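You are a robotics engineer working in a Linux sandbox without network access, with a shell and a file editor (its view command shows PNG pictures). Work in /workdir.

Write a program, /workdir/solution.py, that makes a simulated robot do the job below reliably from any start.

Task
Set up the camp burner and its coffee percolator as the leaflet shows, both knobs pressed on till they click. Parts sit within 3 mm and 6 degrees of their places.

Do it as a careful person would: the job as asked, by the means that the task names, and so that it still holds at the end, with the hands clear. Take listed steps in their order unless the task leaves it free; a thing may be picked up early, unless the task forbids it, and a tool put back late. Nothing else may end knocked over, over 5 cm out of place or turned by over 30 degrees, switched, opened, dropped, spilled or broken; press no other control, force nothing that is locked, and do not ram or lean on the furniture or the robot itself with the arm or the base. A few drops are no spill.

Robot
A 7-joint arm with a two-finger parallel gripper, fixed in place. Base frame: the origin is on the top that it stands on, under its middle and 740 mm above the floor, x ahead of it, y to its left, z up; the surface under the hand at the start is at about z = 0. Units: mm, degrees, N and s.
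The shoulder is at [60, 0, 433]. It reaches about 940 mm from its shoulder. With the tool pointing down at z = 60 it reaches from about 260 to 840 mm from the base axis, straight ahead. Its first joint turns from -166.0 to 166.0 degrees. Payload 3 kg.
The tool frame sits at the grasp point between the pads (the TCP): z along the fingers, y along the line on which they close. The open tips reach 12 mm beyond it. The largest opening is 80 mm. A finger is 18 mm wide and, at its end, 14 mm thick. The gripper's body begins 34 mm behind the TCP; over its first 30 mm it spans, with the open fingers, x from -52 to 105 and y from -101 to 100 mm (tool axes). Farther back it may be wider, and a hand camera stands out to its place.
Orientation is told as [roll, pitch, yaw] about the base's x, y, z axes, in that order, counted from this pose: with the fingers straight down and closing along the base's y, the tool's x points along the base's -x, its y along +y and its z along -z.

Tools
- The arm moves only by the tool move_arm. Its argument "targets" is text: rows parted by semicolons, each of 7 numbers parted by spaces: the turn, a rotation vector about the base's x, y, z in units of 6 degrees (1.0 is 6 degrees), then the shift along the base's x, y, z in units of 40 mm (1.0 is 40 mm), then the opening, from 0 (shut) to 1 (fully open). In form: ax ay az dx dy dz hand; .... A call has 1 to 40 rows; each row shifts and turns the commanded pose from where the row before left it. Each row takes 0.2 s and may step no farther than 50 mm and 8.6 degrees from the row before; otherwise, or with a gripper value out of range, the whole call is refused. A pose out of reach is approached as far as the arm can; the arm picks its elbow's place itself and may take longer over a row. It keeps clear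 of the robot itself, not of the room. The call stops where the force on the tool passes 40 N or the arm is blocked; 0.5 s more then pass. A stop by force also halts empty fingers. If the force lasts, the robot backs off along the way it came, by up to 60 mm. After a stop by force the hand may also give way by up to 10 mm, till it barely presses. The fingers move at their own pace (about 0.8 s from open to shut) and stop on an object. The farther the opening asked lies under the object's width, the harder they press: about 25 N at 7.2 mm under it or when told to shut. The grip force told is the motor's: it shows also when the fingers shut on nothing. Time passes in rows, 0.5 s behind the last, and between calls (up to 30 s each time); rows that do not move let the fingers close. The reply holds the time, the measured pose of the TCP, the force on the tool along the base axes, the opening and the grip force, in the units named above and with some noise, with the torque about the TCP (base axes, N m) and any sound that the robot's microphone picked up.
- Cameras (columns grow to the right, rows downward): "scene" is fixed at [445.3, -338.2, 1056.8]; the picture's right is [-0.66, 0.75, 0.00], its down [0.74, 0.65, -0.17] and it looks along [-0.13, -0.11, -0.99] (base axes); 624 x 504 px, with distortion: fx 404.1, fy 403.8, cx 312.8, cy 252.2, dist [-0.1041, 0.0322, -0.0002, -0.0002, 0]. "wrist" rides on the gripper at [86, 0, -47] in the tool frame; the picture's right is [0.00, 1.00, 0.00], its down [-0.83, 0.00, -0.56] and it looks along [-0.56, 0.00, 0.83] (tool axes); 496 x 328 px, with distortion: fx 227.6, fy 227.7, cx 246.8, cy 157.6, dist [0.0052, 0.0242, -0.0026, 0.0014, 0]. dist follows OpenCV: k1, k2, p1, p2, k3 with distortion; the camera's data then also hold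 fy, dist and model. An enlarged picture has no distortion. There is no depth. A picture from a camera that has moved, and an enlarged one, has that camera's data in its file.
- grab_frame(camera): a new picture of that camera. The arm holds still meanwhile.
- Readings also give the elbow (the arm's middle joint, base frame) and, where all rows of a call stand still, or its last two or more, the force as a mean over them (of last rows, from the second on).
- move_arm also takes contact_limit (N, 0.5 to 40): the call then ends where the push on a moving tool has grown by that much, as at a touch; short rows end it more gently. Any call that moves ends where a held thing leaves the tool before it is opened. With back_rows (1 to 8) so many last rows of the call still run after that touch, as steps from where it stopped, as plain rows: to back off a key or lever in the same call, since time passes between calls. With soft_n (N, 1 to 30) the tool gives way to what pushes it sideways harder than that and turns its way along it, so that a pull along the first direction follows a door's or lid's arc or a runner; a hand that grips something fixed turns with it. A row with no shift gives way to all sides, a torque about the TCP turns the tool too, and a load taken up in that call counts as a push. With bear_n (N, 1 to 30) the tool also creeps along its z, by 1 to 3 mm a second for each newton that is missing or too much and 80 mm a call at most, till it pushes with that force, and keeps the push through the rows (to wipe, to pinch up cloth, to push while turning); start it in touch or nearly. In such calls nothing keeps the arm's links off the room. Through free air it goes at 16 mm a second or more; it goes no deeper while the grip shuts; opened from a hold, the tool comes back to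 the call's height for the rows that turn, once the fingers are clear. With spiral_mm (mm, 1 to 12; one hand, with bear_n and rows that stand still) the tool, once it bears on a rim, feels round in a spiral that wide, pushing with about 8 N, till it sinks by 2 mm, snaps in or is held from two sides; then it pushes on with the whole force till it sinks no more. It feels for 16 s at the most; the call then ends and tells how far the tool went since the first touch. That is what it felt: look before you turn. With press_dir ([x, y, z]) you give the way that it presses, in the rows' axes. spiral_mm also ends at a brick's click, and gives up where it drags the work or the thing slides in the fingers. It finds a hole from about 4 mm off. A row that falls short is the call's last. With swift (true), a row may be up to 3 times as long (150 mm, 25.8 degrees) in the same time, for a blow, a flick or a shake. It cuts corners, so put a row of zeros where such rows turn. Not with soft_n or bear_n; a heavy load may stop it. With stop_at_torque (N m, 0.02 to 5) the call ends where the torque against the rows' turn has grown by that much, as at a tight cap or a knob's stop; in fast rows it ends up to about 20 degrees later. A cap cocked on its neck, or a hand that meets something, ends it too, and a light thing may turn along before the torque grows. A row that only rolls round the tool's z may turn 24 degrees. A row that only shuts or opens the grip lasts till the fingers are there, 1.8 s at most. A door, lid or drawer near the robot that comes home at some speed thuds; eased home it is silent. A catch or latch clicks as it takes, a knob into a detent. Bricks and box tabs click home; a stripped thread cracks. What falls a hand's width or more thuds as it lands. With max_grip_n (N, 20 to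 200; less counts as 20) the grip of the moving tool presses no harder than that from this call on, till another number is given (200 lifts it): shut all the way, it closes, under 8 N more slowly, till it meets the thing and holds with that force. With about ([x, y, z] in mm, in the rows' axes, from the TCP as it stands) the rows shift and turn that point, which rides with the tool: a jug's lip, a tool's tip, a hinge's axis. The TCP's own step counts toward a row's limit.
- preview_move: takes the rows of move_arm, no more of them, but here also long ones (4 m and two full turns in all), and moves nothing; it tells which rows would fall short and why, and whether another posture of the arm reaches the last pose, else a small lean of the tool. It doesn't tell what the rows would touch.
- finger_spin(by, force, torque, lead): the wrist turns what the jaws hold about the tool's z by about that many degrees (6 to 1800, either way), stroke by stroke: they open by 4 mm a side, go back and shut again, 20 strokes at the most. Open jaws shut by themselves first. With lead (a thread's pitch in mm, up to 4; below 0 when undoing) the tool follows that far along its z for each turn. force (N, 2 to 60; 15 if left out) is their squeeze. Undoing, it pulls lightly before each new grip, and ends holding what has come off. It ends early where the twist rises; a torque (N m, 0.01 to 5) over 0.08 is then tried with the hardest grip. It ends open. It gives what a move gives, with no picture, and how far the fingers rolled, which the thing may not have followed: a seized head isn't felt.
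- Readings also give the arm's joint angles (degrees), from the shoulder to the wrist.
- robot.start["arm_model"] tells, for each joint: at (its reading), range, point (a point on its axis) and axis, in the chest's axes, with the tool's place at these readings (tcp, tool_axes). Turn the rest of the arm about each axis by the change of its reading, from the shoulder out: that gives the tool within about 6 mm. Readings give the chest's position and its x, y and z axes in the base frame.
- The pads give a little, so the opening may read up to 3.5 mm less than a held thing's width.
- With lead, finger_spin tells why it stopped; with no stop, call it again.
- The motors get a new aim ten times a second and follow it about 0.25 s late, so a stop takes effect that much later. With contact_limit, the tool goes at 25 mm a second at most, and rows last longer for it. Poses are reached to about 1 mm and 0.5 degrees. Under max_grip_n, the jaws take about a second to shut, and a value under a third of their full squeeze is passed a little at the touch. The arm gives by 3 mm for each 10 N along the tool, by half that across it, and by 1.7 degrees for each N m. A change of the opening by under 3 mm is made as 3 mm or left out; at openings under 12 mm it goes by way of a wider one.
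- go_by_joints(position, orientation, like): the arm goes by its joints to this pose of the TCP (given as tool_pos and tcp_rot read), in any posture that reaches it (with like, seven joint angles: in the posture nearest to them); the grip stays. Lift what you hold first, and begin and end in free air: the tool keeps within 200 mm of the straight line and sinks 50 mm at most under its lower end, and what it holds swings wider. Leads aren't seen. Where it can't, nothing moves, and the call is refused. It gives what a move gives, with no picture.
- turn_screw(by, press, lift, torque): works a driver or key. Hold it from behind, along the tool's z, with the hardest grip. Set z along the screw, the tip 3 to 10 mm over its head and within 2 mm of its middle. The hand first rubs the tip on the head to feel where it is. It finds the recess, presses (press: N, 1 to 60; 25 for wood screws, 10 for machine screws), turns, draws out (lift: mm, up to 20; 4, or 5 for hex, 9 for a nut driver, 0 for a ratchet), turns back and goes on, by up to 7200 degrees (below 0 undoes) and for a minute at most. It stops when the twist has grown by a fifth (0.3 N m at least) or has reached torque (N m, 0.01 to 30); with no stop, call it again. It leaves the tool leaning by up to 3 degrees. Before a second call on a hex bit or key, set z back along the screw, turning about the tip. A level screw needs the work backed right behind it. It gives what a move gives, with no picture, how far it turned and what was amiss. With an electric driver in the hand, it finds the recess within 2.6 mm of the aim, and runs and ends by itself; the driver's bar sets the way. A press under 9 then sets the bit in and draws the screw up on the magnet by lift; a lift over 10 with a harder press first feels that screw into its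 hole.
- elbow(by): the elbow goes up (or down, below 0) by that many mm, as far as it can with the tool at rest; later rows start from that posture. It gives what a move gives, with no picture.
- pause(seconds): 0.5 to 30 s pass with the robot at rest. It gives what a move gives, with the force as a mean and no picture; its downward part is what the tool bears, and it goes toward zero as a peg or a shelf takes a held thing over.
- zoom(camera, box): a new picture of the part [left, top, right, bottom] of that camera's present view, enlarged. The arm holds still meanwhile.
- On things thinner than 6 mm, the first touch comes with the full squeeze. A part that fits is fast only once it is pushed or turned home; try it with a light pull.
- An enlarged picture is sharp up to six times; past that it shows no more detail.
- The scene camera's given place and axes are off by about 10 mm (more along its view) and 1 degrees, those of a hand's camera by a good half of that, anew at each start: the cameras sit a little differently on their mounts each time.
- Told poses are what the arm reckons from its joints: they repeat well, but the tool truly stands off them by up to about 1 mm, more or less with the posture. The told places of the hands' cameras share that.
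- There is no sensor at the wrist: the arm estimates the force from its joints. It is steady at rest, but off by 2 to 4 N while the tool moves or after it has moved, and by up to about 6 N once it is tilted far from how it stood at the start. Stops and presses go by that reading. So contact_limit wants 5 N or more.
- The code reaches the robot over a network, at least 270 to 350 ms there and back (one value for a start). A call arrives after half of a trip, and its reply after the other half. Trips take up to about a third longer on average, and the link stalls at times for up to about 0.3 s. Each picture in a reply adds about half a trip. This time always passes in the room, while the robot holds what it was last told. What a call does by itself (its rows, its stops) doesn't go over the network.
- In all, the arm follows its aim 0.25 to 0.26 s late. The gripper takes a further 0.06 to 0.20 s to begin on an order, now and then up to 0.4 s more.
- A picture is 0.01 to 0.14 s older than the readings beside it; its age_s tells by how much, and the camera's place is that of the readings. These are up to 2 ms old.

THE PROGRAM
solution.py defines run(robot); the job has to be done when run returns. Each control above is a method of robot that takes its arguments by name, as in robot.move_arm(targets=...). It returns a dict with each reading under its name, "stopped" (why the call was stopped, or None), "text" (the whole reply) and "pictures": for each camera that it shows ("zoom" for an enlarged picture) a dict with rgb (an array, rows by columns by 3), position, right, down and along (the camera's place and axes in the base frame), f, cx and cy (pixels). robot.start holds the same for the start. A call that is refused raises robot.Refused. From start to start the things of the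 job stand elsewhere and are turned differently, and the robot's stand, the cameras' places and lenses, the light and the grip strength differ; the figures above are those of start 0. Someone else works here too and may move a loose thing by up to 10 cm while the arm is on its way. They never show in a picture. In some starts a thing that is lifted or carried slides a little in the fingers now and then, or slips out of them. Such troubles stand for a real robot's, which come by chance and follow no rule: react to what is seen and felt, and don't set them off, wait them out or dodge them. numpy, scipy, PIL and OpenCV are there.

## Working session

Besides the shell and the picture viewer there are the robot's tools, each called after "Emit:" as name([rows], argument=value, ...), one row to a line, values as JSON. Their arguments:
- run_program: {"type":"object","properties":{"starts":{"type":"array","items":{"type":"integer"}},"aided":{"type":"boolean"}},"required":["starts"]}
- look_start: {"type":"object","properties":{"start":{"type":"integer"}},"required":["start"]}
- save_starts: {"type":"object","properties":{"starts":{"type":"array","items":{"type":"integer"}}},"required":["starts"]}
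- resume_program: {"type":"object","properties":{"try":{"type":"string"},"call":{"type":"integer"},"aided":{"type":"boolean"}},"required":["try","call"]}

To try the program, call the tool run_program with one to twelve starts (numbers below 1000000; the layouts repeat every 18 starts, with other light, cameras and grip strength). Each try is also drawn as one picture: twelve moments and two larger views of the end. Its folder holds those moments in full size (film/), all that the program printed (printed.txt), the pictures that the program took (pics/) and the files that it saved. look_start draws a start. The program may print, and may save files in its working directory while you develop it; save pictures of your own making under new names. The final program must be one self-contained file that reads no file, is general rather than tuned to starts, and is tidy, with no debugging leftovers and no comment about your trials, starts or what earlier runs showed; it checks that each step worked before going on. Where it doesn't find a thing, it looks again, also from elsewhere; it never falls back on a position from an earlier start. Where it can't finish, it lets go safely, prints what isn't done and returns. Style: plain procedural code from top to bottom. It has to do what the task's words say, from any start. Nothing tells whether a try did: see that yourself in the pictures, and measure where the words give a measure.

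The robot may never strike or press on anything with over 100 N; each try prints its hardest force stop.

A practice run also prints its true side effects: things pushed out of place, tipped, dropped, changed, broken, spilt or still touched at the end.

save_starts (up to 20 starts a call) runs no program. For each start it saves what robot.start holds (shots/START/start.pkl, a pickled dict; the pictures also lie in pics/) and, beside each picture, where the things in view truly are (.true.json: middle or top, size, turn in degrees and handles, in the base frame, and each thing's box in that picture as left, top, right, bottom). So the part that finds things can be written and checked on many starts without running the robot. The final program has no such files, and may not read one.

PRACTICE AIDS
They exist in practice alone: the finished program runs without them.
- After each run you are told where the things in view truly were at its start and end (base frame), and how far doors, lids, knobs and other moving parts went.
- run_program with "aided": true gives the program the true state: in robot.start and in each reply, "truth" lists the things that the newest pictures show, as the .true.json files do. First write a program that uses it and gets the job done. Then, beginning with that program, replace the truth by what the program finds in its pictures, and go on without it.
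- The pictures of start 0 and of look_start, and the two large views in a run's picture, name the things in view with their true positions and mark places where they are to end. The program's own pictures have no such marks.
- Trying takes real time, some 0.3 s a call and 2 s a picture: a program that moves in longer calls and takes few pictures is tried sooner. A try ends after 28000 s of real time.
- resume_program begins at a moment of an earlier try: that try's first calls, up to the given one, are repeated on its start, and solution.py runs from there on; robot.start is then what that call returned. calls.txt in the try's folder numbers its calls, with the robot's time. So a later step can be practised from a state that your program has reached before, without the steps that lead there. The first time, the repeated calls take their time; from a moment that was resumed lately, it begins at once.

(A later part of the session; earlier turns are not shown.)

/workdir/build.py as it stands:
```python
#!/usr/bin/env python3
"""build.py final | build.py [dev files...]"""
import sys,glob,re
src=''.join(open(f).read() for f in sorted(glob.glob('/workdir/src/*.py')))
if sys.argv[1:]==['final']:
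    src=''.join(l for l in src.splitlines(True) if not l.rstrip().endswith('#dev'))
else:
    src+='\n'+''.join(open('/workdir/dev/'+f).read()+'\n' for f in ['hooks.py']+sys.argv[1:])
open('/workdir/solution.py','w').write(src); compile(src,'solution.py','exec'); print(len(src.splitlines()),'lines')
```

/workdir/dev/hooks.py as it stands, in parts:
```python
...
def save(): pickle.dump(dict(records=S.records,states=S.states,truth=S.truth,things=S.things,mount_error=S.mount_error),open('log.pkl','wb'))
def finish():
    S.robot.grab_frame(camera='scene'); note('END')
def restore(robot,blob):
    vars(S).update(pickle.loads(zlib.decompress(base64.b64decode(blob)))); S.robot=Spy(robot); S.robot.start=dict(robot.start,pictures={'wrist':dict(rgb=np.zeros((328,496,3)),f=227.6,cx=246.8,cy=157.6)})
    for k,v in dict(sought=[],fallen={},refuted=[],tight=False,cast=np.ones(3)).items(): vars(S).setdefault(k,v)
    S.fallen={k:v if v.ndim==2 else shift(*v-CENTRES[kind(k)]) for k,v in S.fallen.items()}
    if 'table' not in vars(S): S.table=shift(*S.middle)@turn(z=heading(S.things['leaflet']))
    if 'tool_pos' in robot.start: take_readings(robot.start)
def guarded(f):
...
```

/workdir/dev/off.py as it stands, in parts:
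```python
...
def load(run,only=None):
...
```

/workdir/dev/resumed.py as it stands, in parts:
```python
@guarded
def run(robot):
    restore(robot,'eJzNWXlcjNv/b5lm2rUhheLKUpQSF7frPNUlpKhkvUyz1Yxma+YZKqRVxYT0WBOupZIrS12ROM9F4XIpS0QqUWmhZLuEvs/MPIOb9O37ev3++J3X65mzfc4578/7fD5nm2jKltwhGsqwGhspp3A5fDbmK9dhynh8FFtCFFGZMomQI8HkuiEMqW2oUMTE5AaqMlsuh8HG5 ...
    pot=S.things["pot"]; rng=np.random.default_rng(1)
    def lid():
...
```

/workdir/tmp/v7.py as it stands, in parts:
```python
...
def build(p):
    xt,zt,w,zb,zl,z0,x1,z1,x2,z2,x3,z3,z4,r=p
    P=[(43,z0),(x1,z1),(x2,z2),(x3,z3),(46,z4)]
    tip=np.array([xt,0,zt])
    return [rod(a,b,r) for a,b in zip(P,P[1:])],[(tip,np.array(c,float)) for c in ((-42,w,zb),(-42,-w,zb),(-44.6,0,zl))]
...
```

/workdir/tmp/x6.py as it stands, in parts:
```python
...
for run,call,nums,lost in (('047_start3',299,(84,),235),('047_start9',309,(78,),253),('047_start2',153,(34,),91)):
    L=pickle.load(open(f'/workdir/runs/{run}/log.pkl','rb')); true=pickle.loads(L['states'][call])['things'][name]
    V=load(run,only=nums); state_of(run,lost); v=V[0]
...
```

View /workdir/tmp/m.png

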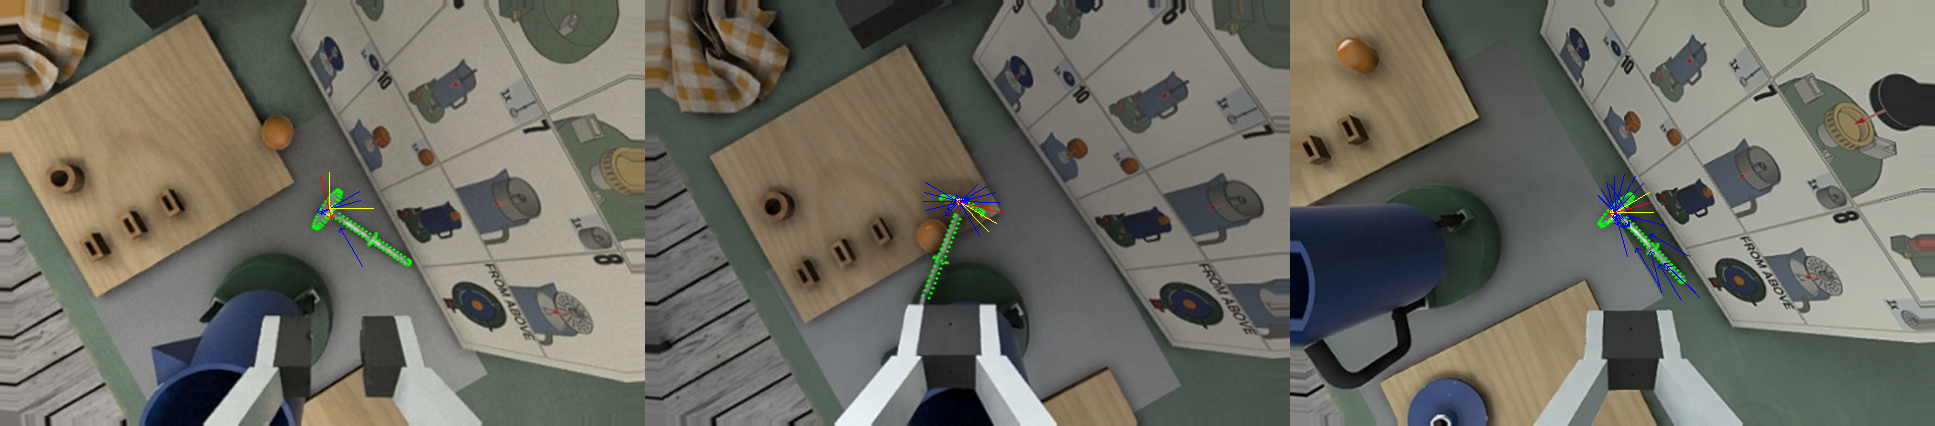

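```bash
cd /workdir && cat > resume.py <<'E'
#!/usr/bin/env python3
"""resume.py RUN CALL 'code' [RUN CALL 'code' ...] : builds solution.py that restores the state saved before call CALL+1 and runs code (case chosen by tool position)"""
import sys,pickle,zlib,base64,os
out='@guarded\ndef run(robot):\n    places=[]\n'; body=''
A=sys.argv[1:]
for i in range(0,len(A),3):
    run,call,code=A[i],int(A[i+1]),A[i+2]
    st=pickle.load(open(f'/workdir/runs/{run}/log.pkl','rb'))['states'][call]
    blob=base64.b64encode(zlib.compress(st)).decode(); d=pickle.loads(st); print(run,call,d['tool'][:3,3].round(),d['held'],d['built'][-1],list(d['fallen']))
    out+='    places.append(%r)\n'%d['tool'][:3,3].tolist()
    body+='    if case==%d:\n        restore(robot,%r)\n'%(i//3,blob)+''.join('        '+l+'\n' for l in code.splitlines())
out+="    case=np.linalg.norm(np.subtract(places,robot.start.get('tool_pos',0)),axis=1).argmin()\n"+body+'    finish()\n'
open('/workdir/dev/resumed.py','w').write(out)
os.system('/workdir/build.py resumed.py')
E
sed -i "s/^    if 'tool_pos' in robot.start: take_readings(robot.start)/    if 'tool_pos' in robot.start: take_readings(robot.start); S.aim=S.tool/" dev/hooks.py
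for r in 047_start2:302 047_start6:368 041_start86:322; do echo $r; sed -n "$((${r#*:}-3)),$((${r#*:}+3))p" runs/${r%:*}/calls.txt | cut -c1-70; done; grep -n "lid knob" runs/047_start0/log.txt | sed -n 8,16p | cut -c1-120; ./lg 041_start88 780 | cut -c1-150 | head -20; head -3 runs/041_start88/calls.txt | cut -c1-100
```

```text
047_start2:302
299 762.3 s zoom
300 764.2 s move_arm
301 766.4 s move_arm
302 766.7 s grab_frame
303 767.2 s zoom
304 771.3 s move_arm
305 771.6 s grab_frame
047_start6:368
365 1339.5 s zoom
366 1361.7 s move_arm
367 1364.0 s move_arm
368 1364.4 s grab_frame
369 1364.9 s zoom
370 1370.1 s move_arm
371 1370.5 s grab_frame
041_start86:322
319 773.4 s zoom
320 780.8 s move_arm
321 783.1 s move_arm
322 783.5 s zoom
323 794.8 s move_arm
324 797.2 s move_arm
325 797.7 s grab_frame
296:1081.2 2265 c425 p126 LOST lid knob
297:1081.2 2265 c425 p126 LOSE lid knob [ 116. -680.   21.]
299:1085.1 2268 c428 p127   TRUTH MOVED lid knob [23.0, -785.0, 18.0] -> [175.0, -677.0, 21.0] tilt 180
300:1085.1 2277 c428 p127  zoom for lid knob 0.89
302:1085.1 2285 c429 p128  zoom for lid knob 0.46
304:1085.1 2293 c430 p129  zoom for lid knob 0.36
311:1121.2 2328 c441 p133 located lid knob 0.61 [ 175. -677.   19.] err [ 0.1  0.1 -0.2] tilt 180/180
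313:1135.0 2338 c445 p135 look lid knob 0.52 err [ 0.4 -0.5 -0.2] tilt 180/180
315:1139.3 2345 c448 p137 look lid knob 0.53 err [ 0.3 -0.4 -0.2] tilt 180/180
781 c396 p111 POT OFF [-.1 2.1 -.2 .2 -.1 .3] at [127. -488. 78.] tilt 0 at [127. -485. 0] tilt 0
837 c426 p119 check knobbed lid q .19 0 [-.8 3.3 .1 0 .1 0] at [127. -482. 192.] tilt 0
848 c429 p120 check knobbed lid q .22 0 [-.8 -2.7 0 0 0 0] at [127. -488. 192.] tilt 0
854 c432 p121 check knobbed lid q .27 0 [0 -1.9 0 0 0 0] at [128. -487. 192.] tilt 0
861 c435 p122 check knobbed lid q .23 0 [.9 -2.7 0 0 .1 0] at [129. -488. 192.] tilt 0
885 c445 p126 check knobbed lid q .18 0 [-.7 3.3 .2 -.1 .1 0] at [128. -482. 192.] tilt 0
896 c448 p127 check knobbed lid q .20 0 [1.8 -2.8 0 .1 0 0] at [130. -488. 192.] tilt 0
902 c451 p128 check knobbed lid q .28 0 [.1 -1.9 0 -.1 0 0] at [128. -487. 192.] tilt 0
909 c454 p129 check knobbed lid q .23 0 [1. -2.6 0 0 .1 0] at [129. -488. 192.] tilt 0
909 c454 p129 LOSE knobbed lid [128. -485. 210.]
942 c466 p133 located knobbed lid .24 [128. -485. 210.] at [126. -485. 179.] tilt 28
1294 c552 p165 located knobbed lid .00 [111. -620. 27.] at [98. -615. 32.] tilt 65
1 2.3 s move_arm
2 4.9 s move_arm
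3 7.2 s move_arm
```

```bash
cd /workdir; ls; cat build.py; wc -l src/*; cat resume.py; cat dev/hooks.py
```

```text
build.py
dev
lg
mont.py
pics
resume.py
runs
shots
solution.py
src
start0
tmp
tools_sum.py
#!/usr/bin/env python3
"""build.py final | build.py [dev files...]"""
import sys,glob,re
src=''.join(open(f).read() for f in sorted(glob.glob('/workdir/src/*.py')))
if sys.argv[1:]==['final']:
    src=''.join(l for l in src.splitlines(True) if not l.rstrip().endswith('#dev'))
else:
    src+='\n'+''.join(open('/workdir/dev/'+f).read()+'\n' for f in ['hooks.py']+sys.argv[1:])
open('/workdir/solution.py','w').write(src); compile(src,'solution.py','exec'); print(len(src.splitlines()),'lines')
   95 src/a_geometry.py
  210 src/b_models.py
  289 src/c_arm.py
  421 src/d_vision.py
  252 src/e_find.py
  671 src/f_job.py
 1938 total
#!/usr/bin/env python3
"""resume.py RUN CALL 'code' [RUN CALL 'code' ...] : builds solution.py that restores the state saved before call CALL+1 and runs code (case chosen by tool position)"""
import sys,pickle,zlib,base64,os
out='@guarded\ndef run(robot):\n    places=[]\n'; body=''
A=sys.argv[1:]
for i in range(0,len(A),3):
    run,call,code=A[i],int(A[i+1]),A[i+2]
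    st=pickle.load(open(f'/workdir/runs/{run}/log.pkl','rb'))['states'][call]
    blob=base64.b64encode(zlib.compress(st)).decode(); d=pickle.loads(st); print(run,call,d['tool'][:3,3].round(),d['held'],d['built'][-1],list(d['fallen']))
    out+='    places.append(%r)\n'%d['tool'][:3,3].tolist()
    body+='    if case==%d:\n        restore(robot,%r)\n'%(i//3,blob)+''.join('        '+l+'\n' for l in code.splitlines())
out+="    case=np.linalg.norm(np.subtract(places,robot.start.get('tool_pos',0)),axis=1).argmin()\n"+body+'    finish()\n'
open('/workdir/dev/resumed.py','w').write(out)
os.system('/workdir/build.py resumed.py')

import pickle,time as _time,base64,zlib
np.set_printoptions(suppress=True,linewidth=200)
S.held=None; S.built=[]; S.count=0; S.calls=0; S.truth={}; S.now=0; S.records=[]; S.states={}; S.logfile=None; S.t0=_time.time()
NAMES={'camp burner':'burner','pot support':'support','coffee pot':'pot','coffee basket':'basket','pot lid':'lid','percolator leaflet':'leaflet'}
def note(*a):
    if S.logfile: print('%6.1f %4.0f c%d p%d'%(S.now,_time.time()-S.t0,S.calls,S.count),*a,file=S.logfile,flush=True)
def true_pose(t):
    n=NAMES.get(t['name'],t['name']); h=t['size'][2]
    T=shift(*t['centre'])@turn(z=t['yaw'])@shift(z=-h/2)
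    return T@{'burner':shift(y=18),'pot':shift(x=-10.6),'support':shift(x=7.5),'leaflet':shift(y=-96)}.get(n,np.eye(4))
def learn(truth):
    S.fresh=truth or []
    for t in truth or []:
        n=NAMES.get(t['name'],t['name'])
        if n=='support':
            old=[k for k in S.truth if kind(k)==n and np.linalg.norm(np.subtract(S.truth[k]['centre'],t['centre']))<15]
            n=old[0] if old else 'support %d'%(1+sum(kind(k)==n for k in S.truth))
        if t.get('size'):
            if n in S.truth and kind(n)!=kind(S.held or '') and kind(n) not in map(kind,S.built[-1:]) and np.linalg.norm(np.subtract(S.truth[n]['centre'],t['centre']))>5: note('  TRUTH MOVED',n,S.truth[n]['centre'],'->',t['centre'],'tilt',t['tilt'])
            S.truth[n]=t
def error(name,pose):
    if name=='full rack': name='support'
    T=[t for t in getattr(S,'fresh',[]) if NAMES.get(t['name'],t['name'])==kind(name)] or [t for k,t in S.truth.items() if kind(k)==kind(name)]
    if not T: return 'at %s tilt %.0f'%(pose[:3,3].round(),tilt(pose))
    c=apply(pose,({'pot':10.6,'support':-7.5,'burner':0}.get(kind(name),0),-18 if name=='burner' else 0,T[0]['size'][2]/2)); t=min(T,key=lambda t:np.linalg.norm(c-t['centre']))
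    return 'err %s tilt %.0f/%d%s%s'%((c-t['centre']).round(1),tilt(pose),t['tilt'],' yaw %.0f'%((heading(pose)-t['yaw']+180)%360-180) if kind(name) in KEYED else '',' WRONG' if np.linalg.norm(c-t['centre'])>8 else '')
SKIP=('robot','records','states','logfile','t0')
def state(): return pickle.dumps({k:v for k,v in vars(S).items() if k not in SKIP})
class Spy:
    def __init__(s,robot):
        s.r=robot; s.start=robot.start; s.Refused=robot.Refused; learn(robot.start.get('truth')); S.logfile=open('log.txt','w')
    def __getattr__(s,name):
        def call(**k):
            S.states[S.calls]=state()
            r=getattr(s.r,name)(**k); S.now=r.get('time',S.now); S.calls+=1
            if r.get('pictures'):
                S.count+=1; learn(r.get('truth'))
                S.records.append(dict(number=S.count,camera=k.get('camera'),truth=r.get('truth'),width=S.width,held=S.held,grip=S.grip,things=dict(S.things),built=list(S.built),mount=S.mount,mount_error=S.mount_error,tool=S.tool))
            if 'tool_pos' in r:
                text=r['text'].split(']]')[-1].replace('\n',' ').strip()
                text=text.replace('the force on the tool changed by as much as was asked; the commanded pose now lies on the','touch').replace('stopped in row','row')
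                text=__import__('re').sub(r'stops so far: \d+, the hardest at \d+ N ?','',text).strip()
                if text and not r.get('pictures'): note('  <',name,r['tool_pos'],r['ft_force'],r['gripper_width'],text[:text.find('touch')+5] if 'touch' in text else text[:300])
            return r
        return call
def save(): pickle.dump(dict(records=S.records,states=S.states,truth=S.truth,things=S.things,mount_error=S.mount_error),open('log.pkl','wb'))
def finish():
    S.robot.grab_frame(camera='scene'); note('END')
def restore(robot,blob):
    vars(S).update(pickle.loads(zlib.decompress(base64.b64decode(blob)))); S.robot=Spy(robot); S.robot.start=dict(robot.start,pictures={'wrist':dict(rgb=np.zeros((328,496,3)),f=227.6,cx=246.8,cy=157.6)})
    for k,v in dict(sought=[],fallen={},refuted=[],tight=False,cast=np.ones(3)).items(): vars(S).setdefault(k,v)
    S.fallen={k:v if v.ndim==2 else shift(*v-CENTRES[kind(k)]) for k,v in S.fallen.items()}
    if 'table' not in vars(S): S.table=shift(*S.middle)@turn(z=heading(S.things['leaflet']))
    if 'tool_pos' in robot.start: take_readings(robot.start); S.aim=S.tool
def guarded(f):
    def g(robot):
        try: f(robot)
        except BaseException:
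            import traceback; note(traceback.format_exc()); raise
        finally: save()
    return g
run=guarded(run)
```

```bash
cd /workdir; cat src/f_job.py
```

```text
# ---------------------------------------------------------------- taking a part

# Where a part is held: its width there, then the heights of the pads' middle, of the lowest place for the
# fingertips and of the top of what they press on.
HOLDS = {'gas knob': (28, 10, 1.5, 14), 'burner head': (48, 24, 14, 26), 'burner cap': (50, 11.5, 1.5, 13.7),
         'support': (4, 42, 20, 54), 'pot': (3.5, 111, 90, 120), 'pump stem': (7, 111, 90, 120),
         'basket': (14, 34, 10, 36), 'spreader plate': (17, 12, 3.7, 12), 'lid': (26, 20, 11, 22),
         'lid knob': (35, 9, 1.5, 15), 'knobbed lid': (35, 19, 11.5, 25)}
# Where a part that has fallen over is held: its width there, between which heights, and the places along its axis
# from the middle of that stretch and across it.
MIDWAY, ON_THE_WALL, ON_THE_SKIRT = [(0, 0)], [(0, 41.7), (0, -41.7)], [(0, 37.3), (0, -37.3)]
SIDE_HOLDS = {'gas knob': (28, 0, 14, MIDWAY), 'burner head': (48, 16, 26, MIDWAY), 'burner cap': (50, 6, 13.7, MIDWAY),
              'support': (16, 11, 30, [(0, 0), (5, 0)]), 'pot': (3.5, 100, 120, ON_THE_WALL),
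              'pump stem': (7, 28, 100, [(20, 0), (-22, 0)]), 'basket': (70, 0, 38, MIDWAY),
              'spreader plate': (70, 0, 2.5, MIDWAY), 'lid': (3.4, 0, 6, ON_THE_SKIRT),
              'lid knob': (35, 0, 15, MIDWAY), 'knobbed lid': (3.4, 0, 6, ON_THE_SKIRT)}
# Where a part goes, in the leaflet's order: what takes it, its pose on that, and how high over that pose it
# is clear of everything and begins to be guided.
SEATS = {'gas knob': ('burner', VALVE @ shift(z=26), 10, 10),
         'burner head': ('burner', shift(z=35), 13, 13),
         'burner cap': ('burner head', shift(z=20), 6, 6),
         **{f'support {index + 1}': ('burner', slot @ shift(z=34), 14, 14) for index, slot in enumerate(SLOTS)},
         'pot': ('burner', shift(z=78), 10, 0),
         'pump stem': ('pot', shift(z=4), 116, 6),
         'basket': ('pump stem', shift(z=65), 55, 55),
         'spreader plate': ('basket', shift(z=38), 17, 17),
         'lid': ('pot', shift(z=114), 10, 10),
         'lid knob': ('lid', shift(z=10), 12, 12)}
STEPS = list(SEATS)
SEATS['knobbed lid'] = SEATS['lid']
KNOBS = {'gas knob': 16, 'lid knob': 26}
# Ways to hold a part: the hand's pitch, then how far the pads stay back from its axis or, if it has fallen, the yaw.
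STYLES = [(0, 0), (10, 0), (20, 0), (30, 0), (38, 0), (46, 0), (-10, 0), (-20, 0), (38, 6), (47, 7)]
SIDE_STYLES = [(pitch, yaw) for pitch in (-23, -12, 0, 15, 30, 40, 48) for yaw in (0, 180)]
NOTHING = np.zeros((0, 3))
# How far a thing that stands on its seat may be off: mm along, then degrees about the base's axes.
ON_THE_LEVEL = [2, 2, 0.3, 0.1, 0.1, 2]


def fallen(name):
    """Whether a part has fallen over; one in the hand counts as it lay."""
    return tilt(S.things[name]) > 26


def for_the_rack(name):
    """Whether a part is a fallen support, which is dropped into the rack first, to be taken from above again."""
    return name in HOLDERS and fallen(name)


def seating(name):
    return ('rack', HOLDERS['support 1'] @ shift(z=7), 8, 8) if for_the_rack(name) else SEATS[name]


def seat_of(name):
    base, pose, _, _ = seating(name)
    return S.things[base] @ pose


def spins(name):
    """The turns of a part that make no difference to where it goes."""
    if for_the_rack(name):
        return np.array([turn(z=yaw) @ turn(x=lean) for yaw in (0, 180) for lean in (-4.5, 4.5)])
    return np.array([turn(z=yaw) for yaw in range(0, 360, 360 if kind(name) in KEYED else 15)])


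def width_of(name):
    """How wide a part is where it is held; a support on its edge is held by its faces as ever."""
    by_the_sides = fallen(name) and not (name in HOLDERS and abs(S.things[name][2, 0]) > 0.5)
    return (SIDE_HOLDS if by_the_sides else HOLDS)[kind(name)][0]


def gap_for(name):
    """How far the jaws are opened round a part."""
    spare = 6 if for_the_rack(name) else 8 if name == 'basket' or S.tight else 13
    return min(width_of(name) + spare, 80)


def way_off(name, tools):
    """The direction in which the hand at each pose draws off a part."""
    return -tools[..., :3, 2] if fallen(name) else np.broadcast_to(S.things[name][:3, 2], tools.shape[:-2] + (3,))


def top_holds(name, pitch, back):
    """Tool poses that hold a standing part in one of the styles, and points along what the pads are to press on."""
    _, middle, lowest, top = HOLDS[kind(name)]
    height = max(middle, lowest + 8.8 * np.cos(np.radians(pitch)) + 9 * abs(np.sin(np.radians(pitch))))
    hand = shift(x=back) @ DOWN @ turn(y=pitch) @ shift(z=-3.2)
    if name == 'pot':
        holds = [turn(z=angle + side) @ shift(y=41.7, z=height) @ turn(x=2) @ turn(z=yaw) @ hand
                 for angle in range(-45, 46, 15) for side in (0, 180) for yaw in (0, 180)]
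    else:
        holds = [shift(z=height) @ turn(z=yaw) @ hand
                 for yaw in range(0, 360, 180 if kind(name) in KEYED else 5 if S.tight else 15)]
    return S.things[name] @ holds, apply(S.things[name], lattice([0], [0], np.arange(top - 0.25, 0, -0.5)))


def side_holds(name, pitch, yaw):
    """The like for a fallen part: the jaws close level and square to its axis, the hand turned either way."""
    pose, (_, low, high, spots) = S.things[name], SIDE_HOLDS[kind(name)]
    axis = apply(pose, lattice([0], [0], np.arange(low + 0.25, high, 0.5)))
    yaw += np.degrees(np.arctan2(pose[1, 2], pose[0, 2]))
    tools = [shift(*axis.mean(0) + along * pose[:3, 2]) @ turn(z=yaw + more) @ shift(y=side) @ DOWN @ turn(y=pitch)
             for more in range(0, 360, 15 if tilt(pose) > 168 else 360) for along, side in spots]
    return tools @ shift(z=-3.2), axis + [0, 0, 1.2]


def wood_near(view, name):
    """Points of the boards' top round a part."""
    (x, y, _), steps = middle_of(name, S.things[name]), np.arange(-90, 91, 2)
    points = lattice(steps + x, steps + y, [BOARD])
    wooden = sample(view, painted(view, 'board') & ~covered(view), points).reshape(len(steps), -1)
    return points[cv2.morphologyEx(wooden.astype(np.uint8), cv2.MORPH_OPEN, np.ones((3, 3))).ravel() > 0]


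def raised_clear(name, tools, axis, skin, wood):
    """Tool poses raised until the fingers clear a part and the ground, and how many mm of the axis the pads span."""
    up, width = np.array([0, 0, 1]) if fallen(name) else S.things[name][:3, 2], gap_for(name)
    raises = np.full(len(tools), 99.0)
    for height in np.arange(0, 14, 0.5) if fallen(name) else np.arange(10.0):
        left = np.flatnonzero(raises > height)
        raised = shifted(tools[left], height * up)
        lowest = tip_height(raised, width)
        clear = (lowest > 1) & (hand_room(raised, width, skin) > 1)
        low = clear & (lowest < BOARD + 1)
        clear[low] = hand_room(raised[low], width, wood) > 1
        raises[left[clear]] = height
    tools = shifted(tools, np.outer(raises, up))
    x, _, z = np.array([apply(np.linalg.inv(tool), axis) for tool in tools]).T
    return tools, 0.5 * ((np.abs(x) < 9) & (z > -5.5) & (z < 12)).sum(0)


def work_costs(tools, way_up, width, near, far, wood=None):
    """The cost of coming along a straight way to each tool pose; near are points that may come closer than the far ones."""
    way_up, costs = np.broadcast_to(way_up, (len(tools), 3)), np.full(len(tools), np.inf)
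    joints, miss = solve(tools)
    upper, upper_miss = solve(shifted(tools, way_up), joints)
    floor = floor_room(tools, wood)
    able = np.flatnonzero((miss < 0.5) & (upper_miss < 0.5) & (floor > 6))
    if len(able):
        way = [shifted(tools[able], way_up[able] * share)
               for share in np.linspace(0, 1, int(np.linalg.norm(way_up[0]) / 25) + 2)]
        far = far[cKDTree(tools[able, :3, 3]).query(far)[0] < 330]
        close = hand_room(way[0], width, near)
        room = np.min([hand_room(poses, width, far) for poses in way]
                      + [floor[able], arm_room(joints[able]), (4 * close + 4) * (close > (0 if S.held else 0.5))], 0)
        costs[able] = np.where(room > (2.5 if S.tight or S.held else 6),
                               strain(joints[able]) + strain(upper[able]) + 25 / np.maximum(room, 1), np.inf)
    return costs


def landings(name, grip, place):
    """Poses in which to let go of a fallen part over a place, and costs for how it leans and drops from them."""
    poses = on_the_ground(name, np.array([DOWN @ turn(y=pitch) @ grip for pitch in range(-70, 86, 5)]))
    poses = shifted(poses, [place[2, 3] * np.eye(3)[2] - middle_of(name, pose) * [1, 1, 0] for pose in poses])
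    tools = poses @ np.linalg.inv(grip)
    drops = np.maximum(7 - floor_room(tools), place[2, 3] + 1 - tip_height(tools, gap_for(name))).clip(0)
    costs = tilt(poses) / 25 + drops / 15 + 6 * sum(tilt(poses) > limit for limit in RESTS[kind(name)].values())
    best = [index for index in np.argsort(costs) if drops[index] < 60][:6]
    goals = [shift(*place[:2, 3], drops[index]) @ turn(z=yaw) @ poses[index] for index in best for yaw in range(0, 360, 20)]
    return np.array(goals), np.repeat(costs[best], 18)


def relayings(name, places):
    """Poses in which a fallen part could lie at the places as it does now, and costs for taking it with a leaning hand then."""
    pose = S.things[name]
    away = shift(*-middle_of(name, pose)[:2], -skin_of(name, pose)[:, 2].min())
    changes = np.array([place @ turn(z=yaw) @ away for place in places for yaw in range(0, 360, 30)])
    tools = changes @ side_holds(name, 48, 0)[0][0]
    tools[:, 2, 3] = np.maximum(tools[:, 2, 3], BOARD + 17)
    return changes @ pose, 15 + work_costs(tools, 35 * way_off(name, tools), gap_for(name), NOTHING, obstacles([name]))


def best_placing(name, grip, places, ignored=()):
    """The cost and the pose of the best way to set a part, which sits so in the hand, on one of the places."""
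    base, _, clear, _ = seating(name)
    on_the_seat = places[0][2, 3] > BOARD + 3
    if fallen(name) and not on_the_seat:
        ways = [relayings(name, places)] + [landings(name, grip, place) for place in places if name not in HOLDERS]
        goals, costs = map(np.concatenate, zip(*ways))
    else:
        goals, costs = np.vstack([place @ spins(name) for place in places]), 0
    near = {*S.built, base} if on_the_seat else S.built
    tools, around = goals @ np.linalg.inv(grip), (gap_for(name), points_on(near), obstacles([name, *near, *ignored]))
    costs = costs + work_costs(tools, (0, 0, clear + 30 if on_the_seat else 35), *around)
    if fallen(name):
        able = np.flatnonzero(np.isfinite(costs))
        costs[able] += 0.1 * work_costs(tools[able], 40 * way_off(name, tools[able]), *around) if len(able) else 0
    return costs.min(), goals[costs.argmin()]


def plan_holds(name, places, wood, ignored=()):
    """The holds that let the arm both take a part and set it down on one of the places, the best first."""
    pose, options = S.things[name], []
    fine_skin = apply(pose, surface(SHAPES[kind(name)], 2.5))
    for style in SIDE_STYLES if fallen(name) else STYLES:
        tools, axis = (side_holds if fallen(name) else top_holds)(name, *style)
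        tools, spans = raised_clear(name, tools, axis, fine_skin, wood)
        costs = work_costs(tools, 35 * way_off(name, tools), gap_for(name), skin_of(name, pose),
                           obstacles([name, *ignored]), wood if fallen(name) else None)
        costs += np.where(spans > (2 if fallen(name) else 4), 0.3 * np.maximum(10 - spans, 0), np.inf)
        if not fallen(name):
            costs += (style[0] / (22 if style[0] > 0 else 12)) ** 2 + style[1] / 5
        costs += 0.1 * np.linalg.norm(solve(tools)[0] - S.joints, axis=1)
        placing = None
        for index in np.flatnonzero(np.isfinite(costs)):
            hold = np.linalg.inv(pose) @ tools[index]
            if placing is None or kind(name) in KEYED or fallen(name) and tilt(pose) < 168:
                placing = best_placing(name, np.linalg.inv(hold), places, ignored)
            options.append(SimpleNamespace(cost=costs[index] + placing[0], key=(*style, int(index)), hold=hold,
                                           goal=placing[1]))
    return sorted((option for option in options if np.isfinite(option.cost)), key=lambda option: option.cost)


def holding():
    """Whether the jaws are as far apart as the held part is wide."""
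    width = width_of(S.held)
    return max(1.5, width - 4) < S.width < width + 3


def in_reach(goal):
    return arm_clear(goal) and 'fall short' not in S.robot.preview_move(targets=as_rows([goal]))['text']


def approach(goals, limit=7.0):
    """Moves gently through poses, each time allowing for what the arm stands off its aim; False at a touch."""
    return all(arm_clear(goal) and feel(moved(goal, difference(S.tool, S.aim)), limit, 4) for goal in goals)


def let_go(name, pose):
    """Opens the jaws, draws the hand off a part and notes where that is now."""
    S.held = None
    set_opening(gap_for(name))
    if fallen(name):
        glide(S.aim @ shift(z=-40), 4)
    rise(45)
    S.things[name] = pose


def short_of(name, hold, gap):
    """The tool pose so many mm before a hold."""
    tool = S.things[name] @ hold
    return shift(*gap * way_off(name, tool)) @ tool


def grasp(name, hold):
    """Goes down to a part, shuts the jaws on it and lifts it; False if it isn't in the hand then."""
    pose = S.things[name]
    if name == 'support 1' and distance(S.things['rack'] @ HOLDERS[name], pose) < 5:
        S.things['rack'] = shift(*difference(S.things['rack'] @ HOLDERS[name], pose)[:2]) @ S.things['rack']
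    glide(short_of(name, hold, 30))
    if not approach([short_of(name, hold, 16), shift(z=-3 if for_the_rack(name) else 0) @ pose @ hold], 6):
        rise(0.7)
    slack = difference(np.eye(4), np.linalg.inv(S.tool) @ pose @ hold)
    note('down', slack.round(1))  #dev
    if np.abs(slack).max() >= 3:
        let_go(name, pose)
        return False
    set_opening(0)
    S.held, S.grip = name, moved(np.eye(4), slack * [1, 0, 1, 0, 1, 0]) @ np.linalg.inv(hold)
    note('shut', S.width)  #dev
    if holding() and rise(35) and holding():
        note('lifted', S.width)  #dev
        return True
    note('GRASP FAILED', S.width)  #dev
    let_go(name, pose)
    lose(name, pose)
    return False


def take(name, places, wood):
    """Picks a part up so that it can be set down on one of the places; False if that failed."""
    refused = set()
    for _ in range(8):
        options = [option for option in plan_holds(name, places, wood) if option.key not in refused]
        if not options:
            return False
        best, pose = options[0], S.things[name]
        note('hold', name, 'cost %.1f' % best.cost, best.key, 'of', len(options), 'lean %.0f' % tilt(best.goal) * int(fallen(name)))  #dev
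        S.opening = gap_for(name)
        if not travel(short_of(name, best.hold, 35)) or not in_reach(pose @ best.hold):
            refused.add(best.key)
        elif not look_again(name):
            rise(60)
< truncated lines 286-351 >
...g, *S.built, *HOLDERS)]
    for ignored in [[other] for other in loose] + [loose] if loose and len(waiting) < 3 else []:
        for option in plan_holds(name, places, wood, ignored)[:1]:
            hand = np.array([S.things[name], option.goal]) @ option.hold
            blocker = min(ignored, key=lambda other: hand_room(hand, 60, skin_of(other, S.things[other])).min())
            note('blocker', blocker)  #dev
            if set_aside(blocker, [*busy, *hand], [*waiting, name]) or not {name, *loose} <= set(S.things):
                return True
            if S.held:
                return False
    return not waiting and (name not in HOLDERS or fallen(name)) and set_aside(name, [], [name])


def pushes(name, wood):
    """Ways to push a part toward open ground with the shut fingertips, as cost, first tool pose and direction."""
    skin, middle, far = skin_of(name, S.things[name]), middle_of(name, S.things[name]), obstacles([name])
    ground, top, around = skin[:, 2].min(), skin[skin[:, 2].argmax()], cKDTree(far)
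    in_the_way = cKDTree(np.vstack([far, wood - [0, 0, 4]])) if ground < 5 else around
    hands = np.array([turn(z=yaw) @ DOWN @ turn(y=pitch) @ shift(z=-12 - 9 * abs(np.tan(np.radians(pitch))))
                      for yaw in range(0, 360, 20) for pitch in (-15, 0, 15, 30)])
    for way in circle(1, 0, 0.26):
        gaps = [min(in_the_way.query(skin[::2] + length * way)[0].min(), 35) for length in (0, 10, 20, 30, 40)]
        end = middle + 40 * way
        if min(gaps[1:]) < min(gaps[0] - 1, 8) or S.tabletop.find_simplex(end[:2]) < 0:
            continue
        gain = gaps[-1] + min(around.query(end + [0, 0, 60])[0], 110) - abs(np.linalg.norm(end - S.base) - 500) / 4
        for spot in (np.append(middle[:2], ground + 3), np.append(top[:2], (ground + top[2]) / 2 - 3)):
            swath = skin[np.abs(np.cross(way, skin - spot)[:, 2]) < 18]
            starts = shifted(hands, spot + way * (((swath - spot) @ way).min() - 19))
            if hand_room(np.concatenate([starts, shifted(starts, 50 * way)]), 0, wood).min() < 2:
                starts[:, 2, 3] += max(BOARD + 3 - spot[2], 0)
            costs = np.where(hand_room(starts, 0, skin) > 1.5, 0, np.inf)
            for length in (0, 50, 25):
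                able = np.isfinite(costs)
                if able.any():
                    costs[able] += work_costs(shifted(starts[able], length * way), (0, 0, 50), 0, NOTHING, far) / 3
            if np.isfinite(costs.min()):
                yield costs.min() - gain / 4, starts[costs.argmin()], way


def push_free(name, wood):
    """Pushes a part that can't be held where it lies; False if there is no way to."""
    S.opening = 0.0
    for cost, start, way in sorted(pushes(name, wood), key=lambda entry: entry[0])[:3]:
        note('PUSH', name, way.round(1), start[:3, 3].round(), '%.1f' % cost)  #dev
        if travel(shift(z=50) @ start):
            if approach([shift(z=20) @ start, start], 6):
                feel(shift(*50 * way) @ start)
                glide(shift(*-8 * way) @ S.aim, 3)
            rise(60)
            lose(name, shift(*40 * way) @ S.things[name])
            return True
    return False


def fetch(name, busy=(), waiting=()):
    """Picks a part up for its seat or, if others wait for that, for a free spot; returns those places or None."""
    for _ in range(11):
        view = inspect(name)
        if view is None:
            break
        places = free_spots(view, name, np.reshape(busy, (-1, 4, 4))) if waiting else [seat_of(name)]
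        if not places:
            break
        wood = wood_near(view, name)
        if plan_holds(name, places, wood):
            if take(name, places, wood):
                return places
        elif not make_room(name, places, wood, busy, waiting):
            if S.held or waiting or S.tight and not (name in S.things and push_free(name, wood)):
                break
            S.tight = True
    return None


# ---------------------------------------------------------------- seating a part

def measure_held():
    """Updates how the part sits in the hand, which is as before unless a picture shows that it has slid.

    A support held by its faces shows only its edge, so a slide of it has to be felt instead.
    """
    name = S.held
    view = close_up(skin_of(name, S.tool @ S.grip), 12)
    axes = view.tool[:3, :3][:, [0, 2, 1]]
    found, quality, _ = fit([view], name, view.tool @ S.grip, [0.5, 0.5, 0.5, 0.5, 0.5, 0.7], 1.5, axes)
    starts = [view.tool @ turn(y=angle) @ S.grip for angle in (0, -3, 3, -6, 6, -10, 10, -15, 15)]
    slid, slid_quality, _ = match([view], name, starts, 8, [2, 3, 0.7, 1, 1, 4], axes)
    note('in hand', name, 'q %.2f %.2f' % (quality, slid_quality), *(difference(S.grip, np.linalg.inv(view.tool) @ pose).round(1) for pose in (found, slid)), error(name, view.tool @ S.grip))  #dev
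    if slid_quality > max(0.55, quality + 0.12) and (name not in HOLDERS or fallen(name)):
        found, quality = slid, slid_quality
    if quality > 0.35:
        S.grip = np.linalg.inv(view.tool) @ found


def carry_along(name, pose):
    """Gives a thing of the assembly a new pose, and moves those that came after it too."""
    change = pose @ np.linalg.inv(S.things[name])
    for other in S.built[S.built.index(name):]:
        S.things[other] = change @ S.things[other]


def measure_base(name):
    """Corrects the assembly's pose by the thing that takes a part, or by one below; False if none shows."""
    while name in SEATS:
        name = SEATS[name][0]
        view = close_up(skin_of(name, S.things[name]), 8)
        for reach, least in ((3, 0.45), (10, 0.55)):
            pose, quality, _ = match([view], name, [S.things[name]], reach, [1.5, 1.5, 0.5, 0.2, 0.2, 1])
            note('target', name, 'q %.2f' % quality, difference(S.things[name], pose).round(1))  #dev
            if quality > least:
                carry_along(name, pose)
                return True
    return False


def seat(name):
    """Brings the held part home on its seat and lets go; False if it didn't go home.

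    The arm gives outward at each touch and drags the pot along, so that is set down a little inward.
    """
    base, _, clear, guided = seating(name)
    inward = shift(*unit(S.base - S.middle) * (1.2 if name == 'pot' else 0))
    in_a_slot = name in HOLDERS and base == 'burner'
    nudges = circle(1.2, 0, 9)[::2]
    if name in HOLDERS:
        nudges = lattice([2.5, -2.5, 5, -5], [0], [0]) if in_a_slot else lattice([0], [1.5, -1.5, 3, -3], [0])
    for nudge in [np.zeros(3), np.zeros(3), *nudges]:
        cost, goal = best_placing(name, S.grip, [seat_of(name)])
        spin = np.linalg.inv(seat_of(name)) @ goal

        def over(height):
            return inward @ seat_of(name) @ shift(*nudge) @ spin @ shift(z=height) @ np.linalg.inv(S.grip)

        if np.isinf(cost) or not travel(over(clear + 30)) or not holding():
            return False
        measure_held()
        if base != 'rack' and not measure_base(name):
            found = find_burner(S.middle)
            if found is None:
                return False
            carry_along('burner', found[1])
            continue
        glide(over(clear + 22))
        S.clicked = False
        if approach([over(guided + 12), over(guided + 3)]):
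            note('entry', difference(over(guided + 3), S.tool).round(1))  #dev
            approach([over(-2.5)])
        left = difference(over(0), S.tool)
        note('sunk', left.round(1), S.force, S.width, S.clicked)  #dev
        if not holding():
            return False
        if left[2] < (max(2, guided - 6.5) if guided else clear / 2):
            let_go(name, inward @ seat_of(name) @ spin)
            if base == 'rack':
                S.things[name] = shift(z=-7) @ upright(S.things[name])
            else:
                S.built.append(name)
            return True
        if in_a_slot and 1.5 < left[2] - guided < 15:
            S.grip = S.grip @ shift(z=guided - left[2])
        glide(over(clear + 30), 5)
    return False


def press(name):
    """Presses a knob with the shut fingertips, ever harder, until it clicks; False if it didn't."""
    top = S.things[name] @ shift(z=KNOBS[name])
    pitches = np.repeat([0, 10, 20], 24)
    tools = np.array([top @ turn(z=15 * index) @ DOWN @ turn(y=pitch) @ shift(z=-12) for index, pitch in enumerate(pitches)])
    costs = work_costs(shift(z=1) @ tools, np.array([0, 0, 30.0]), 0, NOTHING, obstacles(S.built))
    tool = tools[np.argmin(costs + pitches / 4 + np.linalg.norm(difference(S.tool, tools), axis=1) / 60)]
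    S.opening = 0.0
    if travel(shift(z=25) @ tool) and approach([shift(z=9) @ tool]):
        for force in (12, 20, 29, 38):
            if not S.clicked:
                approach([shift(z=-20) @ tool], force)
                note('pressed', force, difference(tool, S.tool).round(1), S.force, S.clicked)  #dev
                glide(shift(z=4) @ tool, 3)
    rise(40)
    return S.clicked


def side_views(names, slope):
    """Enlarged views of things of the assembly, slanting down from three sides."""
    points = points_on(names)
    for angle in (90, 210, 330):
        if look_at(points.mean(0), 270, (S.things['burner'] @ turn(z=angle))[:3, :3] @ (1, 0, -slope)):
            yield close_up(points, 10)


def measure_pot():
    """Measures the burner and the pot on it from the sides; False if they don't show."""
    names, steps = ('burner', 'pot'), []
    for view in side_views(names, 1):
        fits = [match([view], name, [S.things[name]], reach, ON_THE_LEVEL) for name, reach in zip(names, (3, 12))]
        note('side', 'q %.2f %.2f' % (fits[0][1], fits[1][1]), difference(fits[1][0], fits[0][0] @ shift(z=78)).round(1))  #dev
        if min(quality for _, quality, _ in fits) > 0.62:
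            steps.append([difference(S.things[name], pose) for name, (pose, _, _) in zip(names, fits)])
    if steps:
        for name, pose in [(name, moved(S.things[name], step)) for name, step in zip(names, np.mean(steps, 0))]:
            carry_along(name, pose)
    return bool(steps)


def shows_in_place(name):
    """Whether a part shows where it is thought to be, from here or else from the sides."""
    pose = S.things[name]
    for view in chain([close_up(skin_of(name, pose), 12)], side_views([name], 2.5)):
        found, quality, _ = match([view], name, [pose], 1 if name in HOLDERS else 3, [1, 1, 0.5, 0.5, 0.5, 1])
        note('check', name, 'q %.2f 0' % quality, difference(pose, found).round(1), error(name, found))  #dev
        if quality > 0.45:
            return True
    return False


def sits_right(name):
    """Whether a part that was let go is on its seat, which may have moved with the pot; if not, it is noted as lost."""
    if shows_in_place(name) or 'pot' in S.built and measure_pot() and shows_in_place(name):
        return True
    S.built.remove(name)
    lose(name, S.things[name])
    return False


def install(name):
    """Takes one part from where it lies to its seat; False if that failed."""
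    S.tight = False
    for _ in range(5):
        if fetch(name) is None:
            return False
        origin = S.things[name]
        if fallen(name):
            origin = shift(*middle_of(name, origin)[:2], min(skin_of(name, origin)[:, 2].min(), BOARD))
        if not seat(name):
            if not put_down([origin]):
                return False
        elif name in S.built and sits_right(name):
            if name not in KNOBS or S.clicked:
                return True
            if not press(name):
                S.built.remove(name)
            elif sits_right(name):
                return True
    return False


def shift_pot(change):
    """Takes the pot by the top of its handle and lifts it over a little, watching how far it goes."""
    pot, pitches = S.things['pot'], np.array([-10, -20, -30])
    tools = np.array([pot @ shift(x=64, z=104) @ turn(x=180) @ turn(y=pitch) @ shift(z=-3.2) for pitch in pitches])
    costs = work_costs(tools, np.array([0, 0, 50.0]), 22, points_on(S.built), obstacles(S.built)) - pitches / 8
    tool, S.opening = tools[costs.argmin()], 22.0
    note('handle', costs.round(1))  #dev
    if not np.isfinite(costs.min()) or not travel(shift(z=50) @ tool):
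        return
    if approach([shift(z=20) @ tool, tool]):
        seen, quality, _ = match([close_up(skin_of('pot', pot), 10)], 'pot', [pot], 3, ON_THE_LEVEL)
        note('before %.2f' % quality, difference(pot, seen).round(1))  #dev
        approach([seen @ np.linalg.inv(pot) @ tool])
        goal, aim = change @ seen, change @ S.aim
        set_opening(12)
        set_opening(0)
        for _ in range(3):
            for pose in (shift(z=4) @ S.aim, shift(z=4) @ aim, aim):
                glide(pose, 2)
            seen, now_quality, _ = match([close_up(skin_of('pot', goal), 10)], 'pot', [goal], 3, ON_THE_LEVEL)
            note('drawing %.2f' % now_quality, difference(seen, goal).round(1), S.force)  #dev
            if min(quality, now_quality) < 0.45 or distance(seen, goal) < 0.6:
                break
            aim = shift(*difference(seen, goal)[:2]) @ aim
        carry_along('pot', change @ pot)
        set_opening(22)
    rise(50)


def centre_pot():
    """Brings the pot, which the later steps may have dragged, back to its place; False if it isn't seen there."""
    for leeway in (2.0, 2.0, 2.2, 2.5):
        if not measure_pot():
            return False
        step = difference(S.things['pot'], seat_of('pot'))
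        note('POT OFF', step.round(1), error('pot', S.things['pot']), error('burner', S.things['burner']))  #dev
        if np.hypot(*step[:2]) < leeway and abs(step[5]) < 2 + leeway:
            return True
        shift_pot(seat_of('pot') @ np.linalg.inv(S.things['pot']))
    return False


def finish_off():
    """Sees to it that the pot ends in the middle of the burner, with its lid on; False if it doesn't."""
    S.things['knobbed lid'] = S.things.pop('lid')
    del S.things['lid knob']
    S.built[-2:] = ['knobbed lid']
    for _ in range(3):
        centred = centre_pot()
        if sits_right('knobbed lid'):
            return centred
        if not install('knobbed lid'):
            break
    return False


def run(robot):
    robot = Spy(robot)  #dev
    start_up(robot)
    if not get_bearings():
        print("Not done: the burner and its leaflet weren't found.")
        return
    search()
    S.tabletop = Delaunay([pose[:2, 3] for name, pose in S.things.items() if name not in ('stand', 'robot')]
                          + list(apply(S.things['leaflet'], [(-200, 0, 0), (200, 0, 0)])[:, :2]))
    if not all(install(name) for name in STEPS):
        print('Not done:', ', '.join(name for name in STEPS if name not in S.built))
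    elif not finish_off():
        print("Not done: the pot isn't seen in the middle of the burner with its lid on.")
    if S.held:
        feel(shift(z=-S.aim[2, 3]) @ S.aim)
        let_go(S.held, S.tool @ S.grip)
    rise(60)
    finish()  #dev
```

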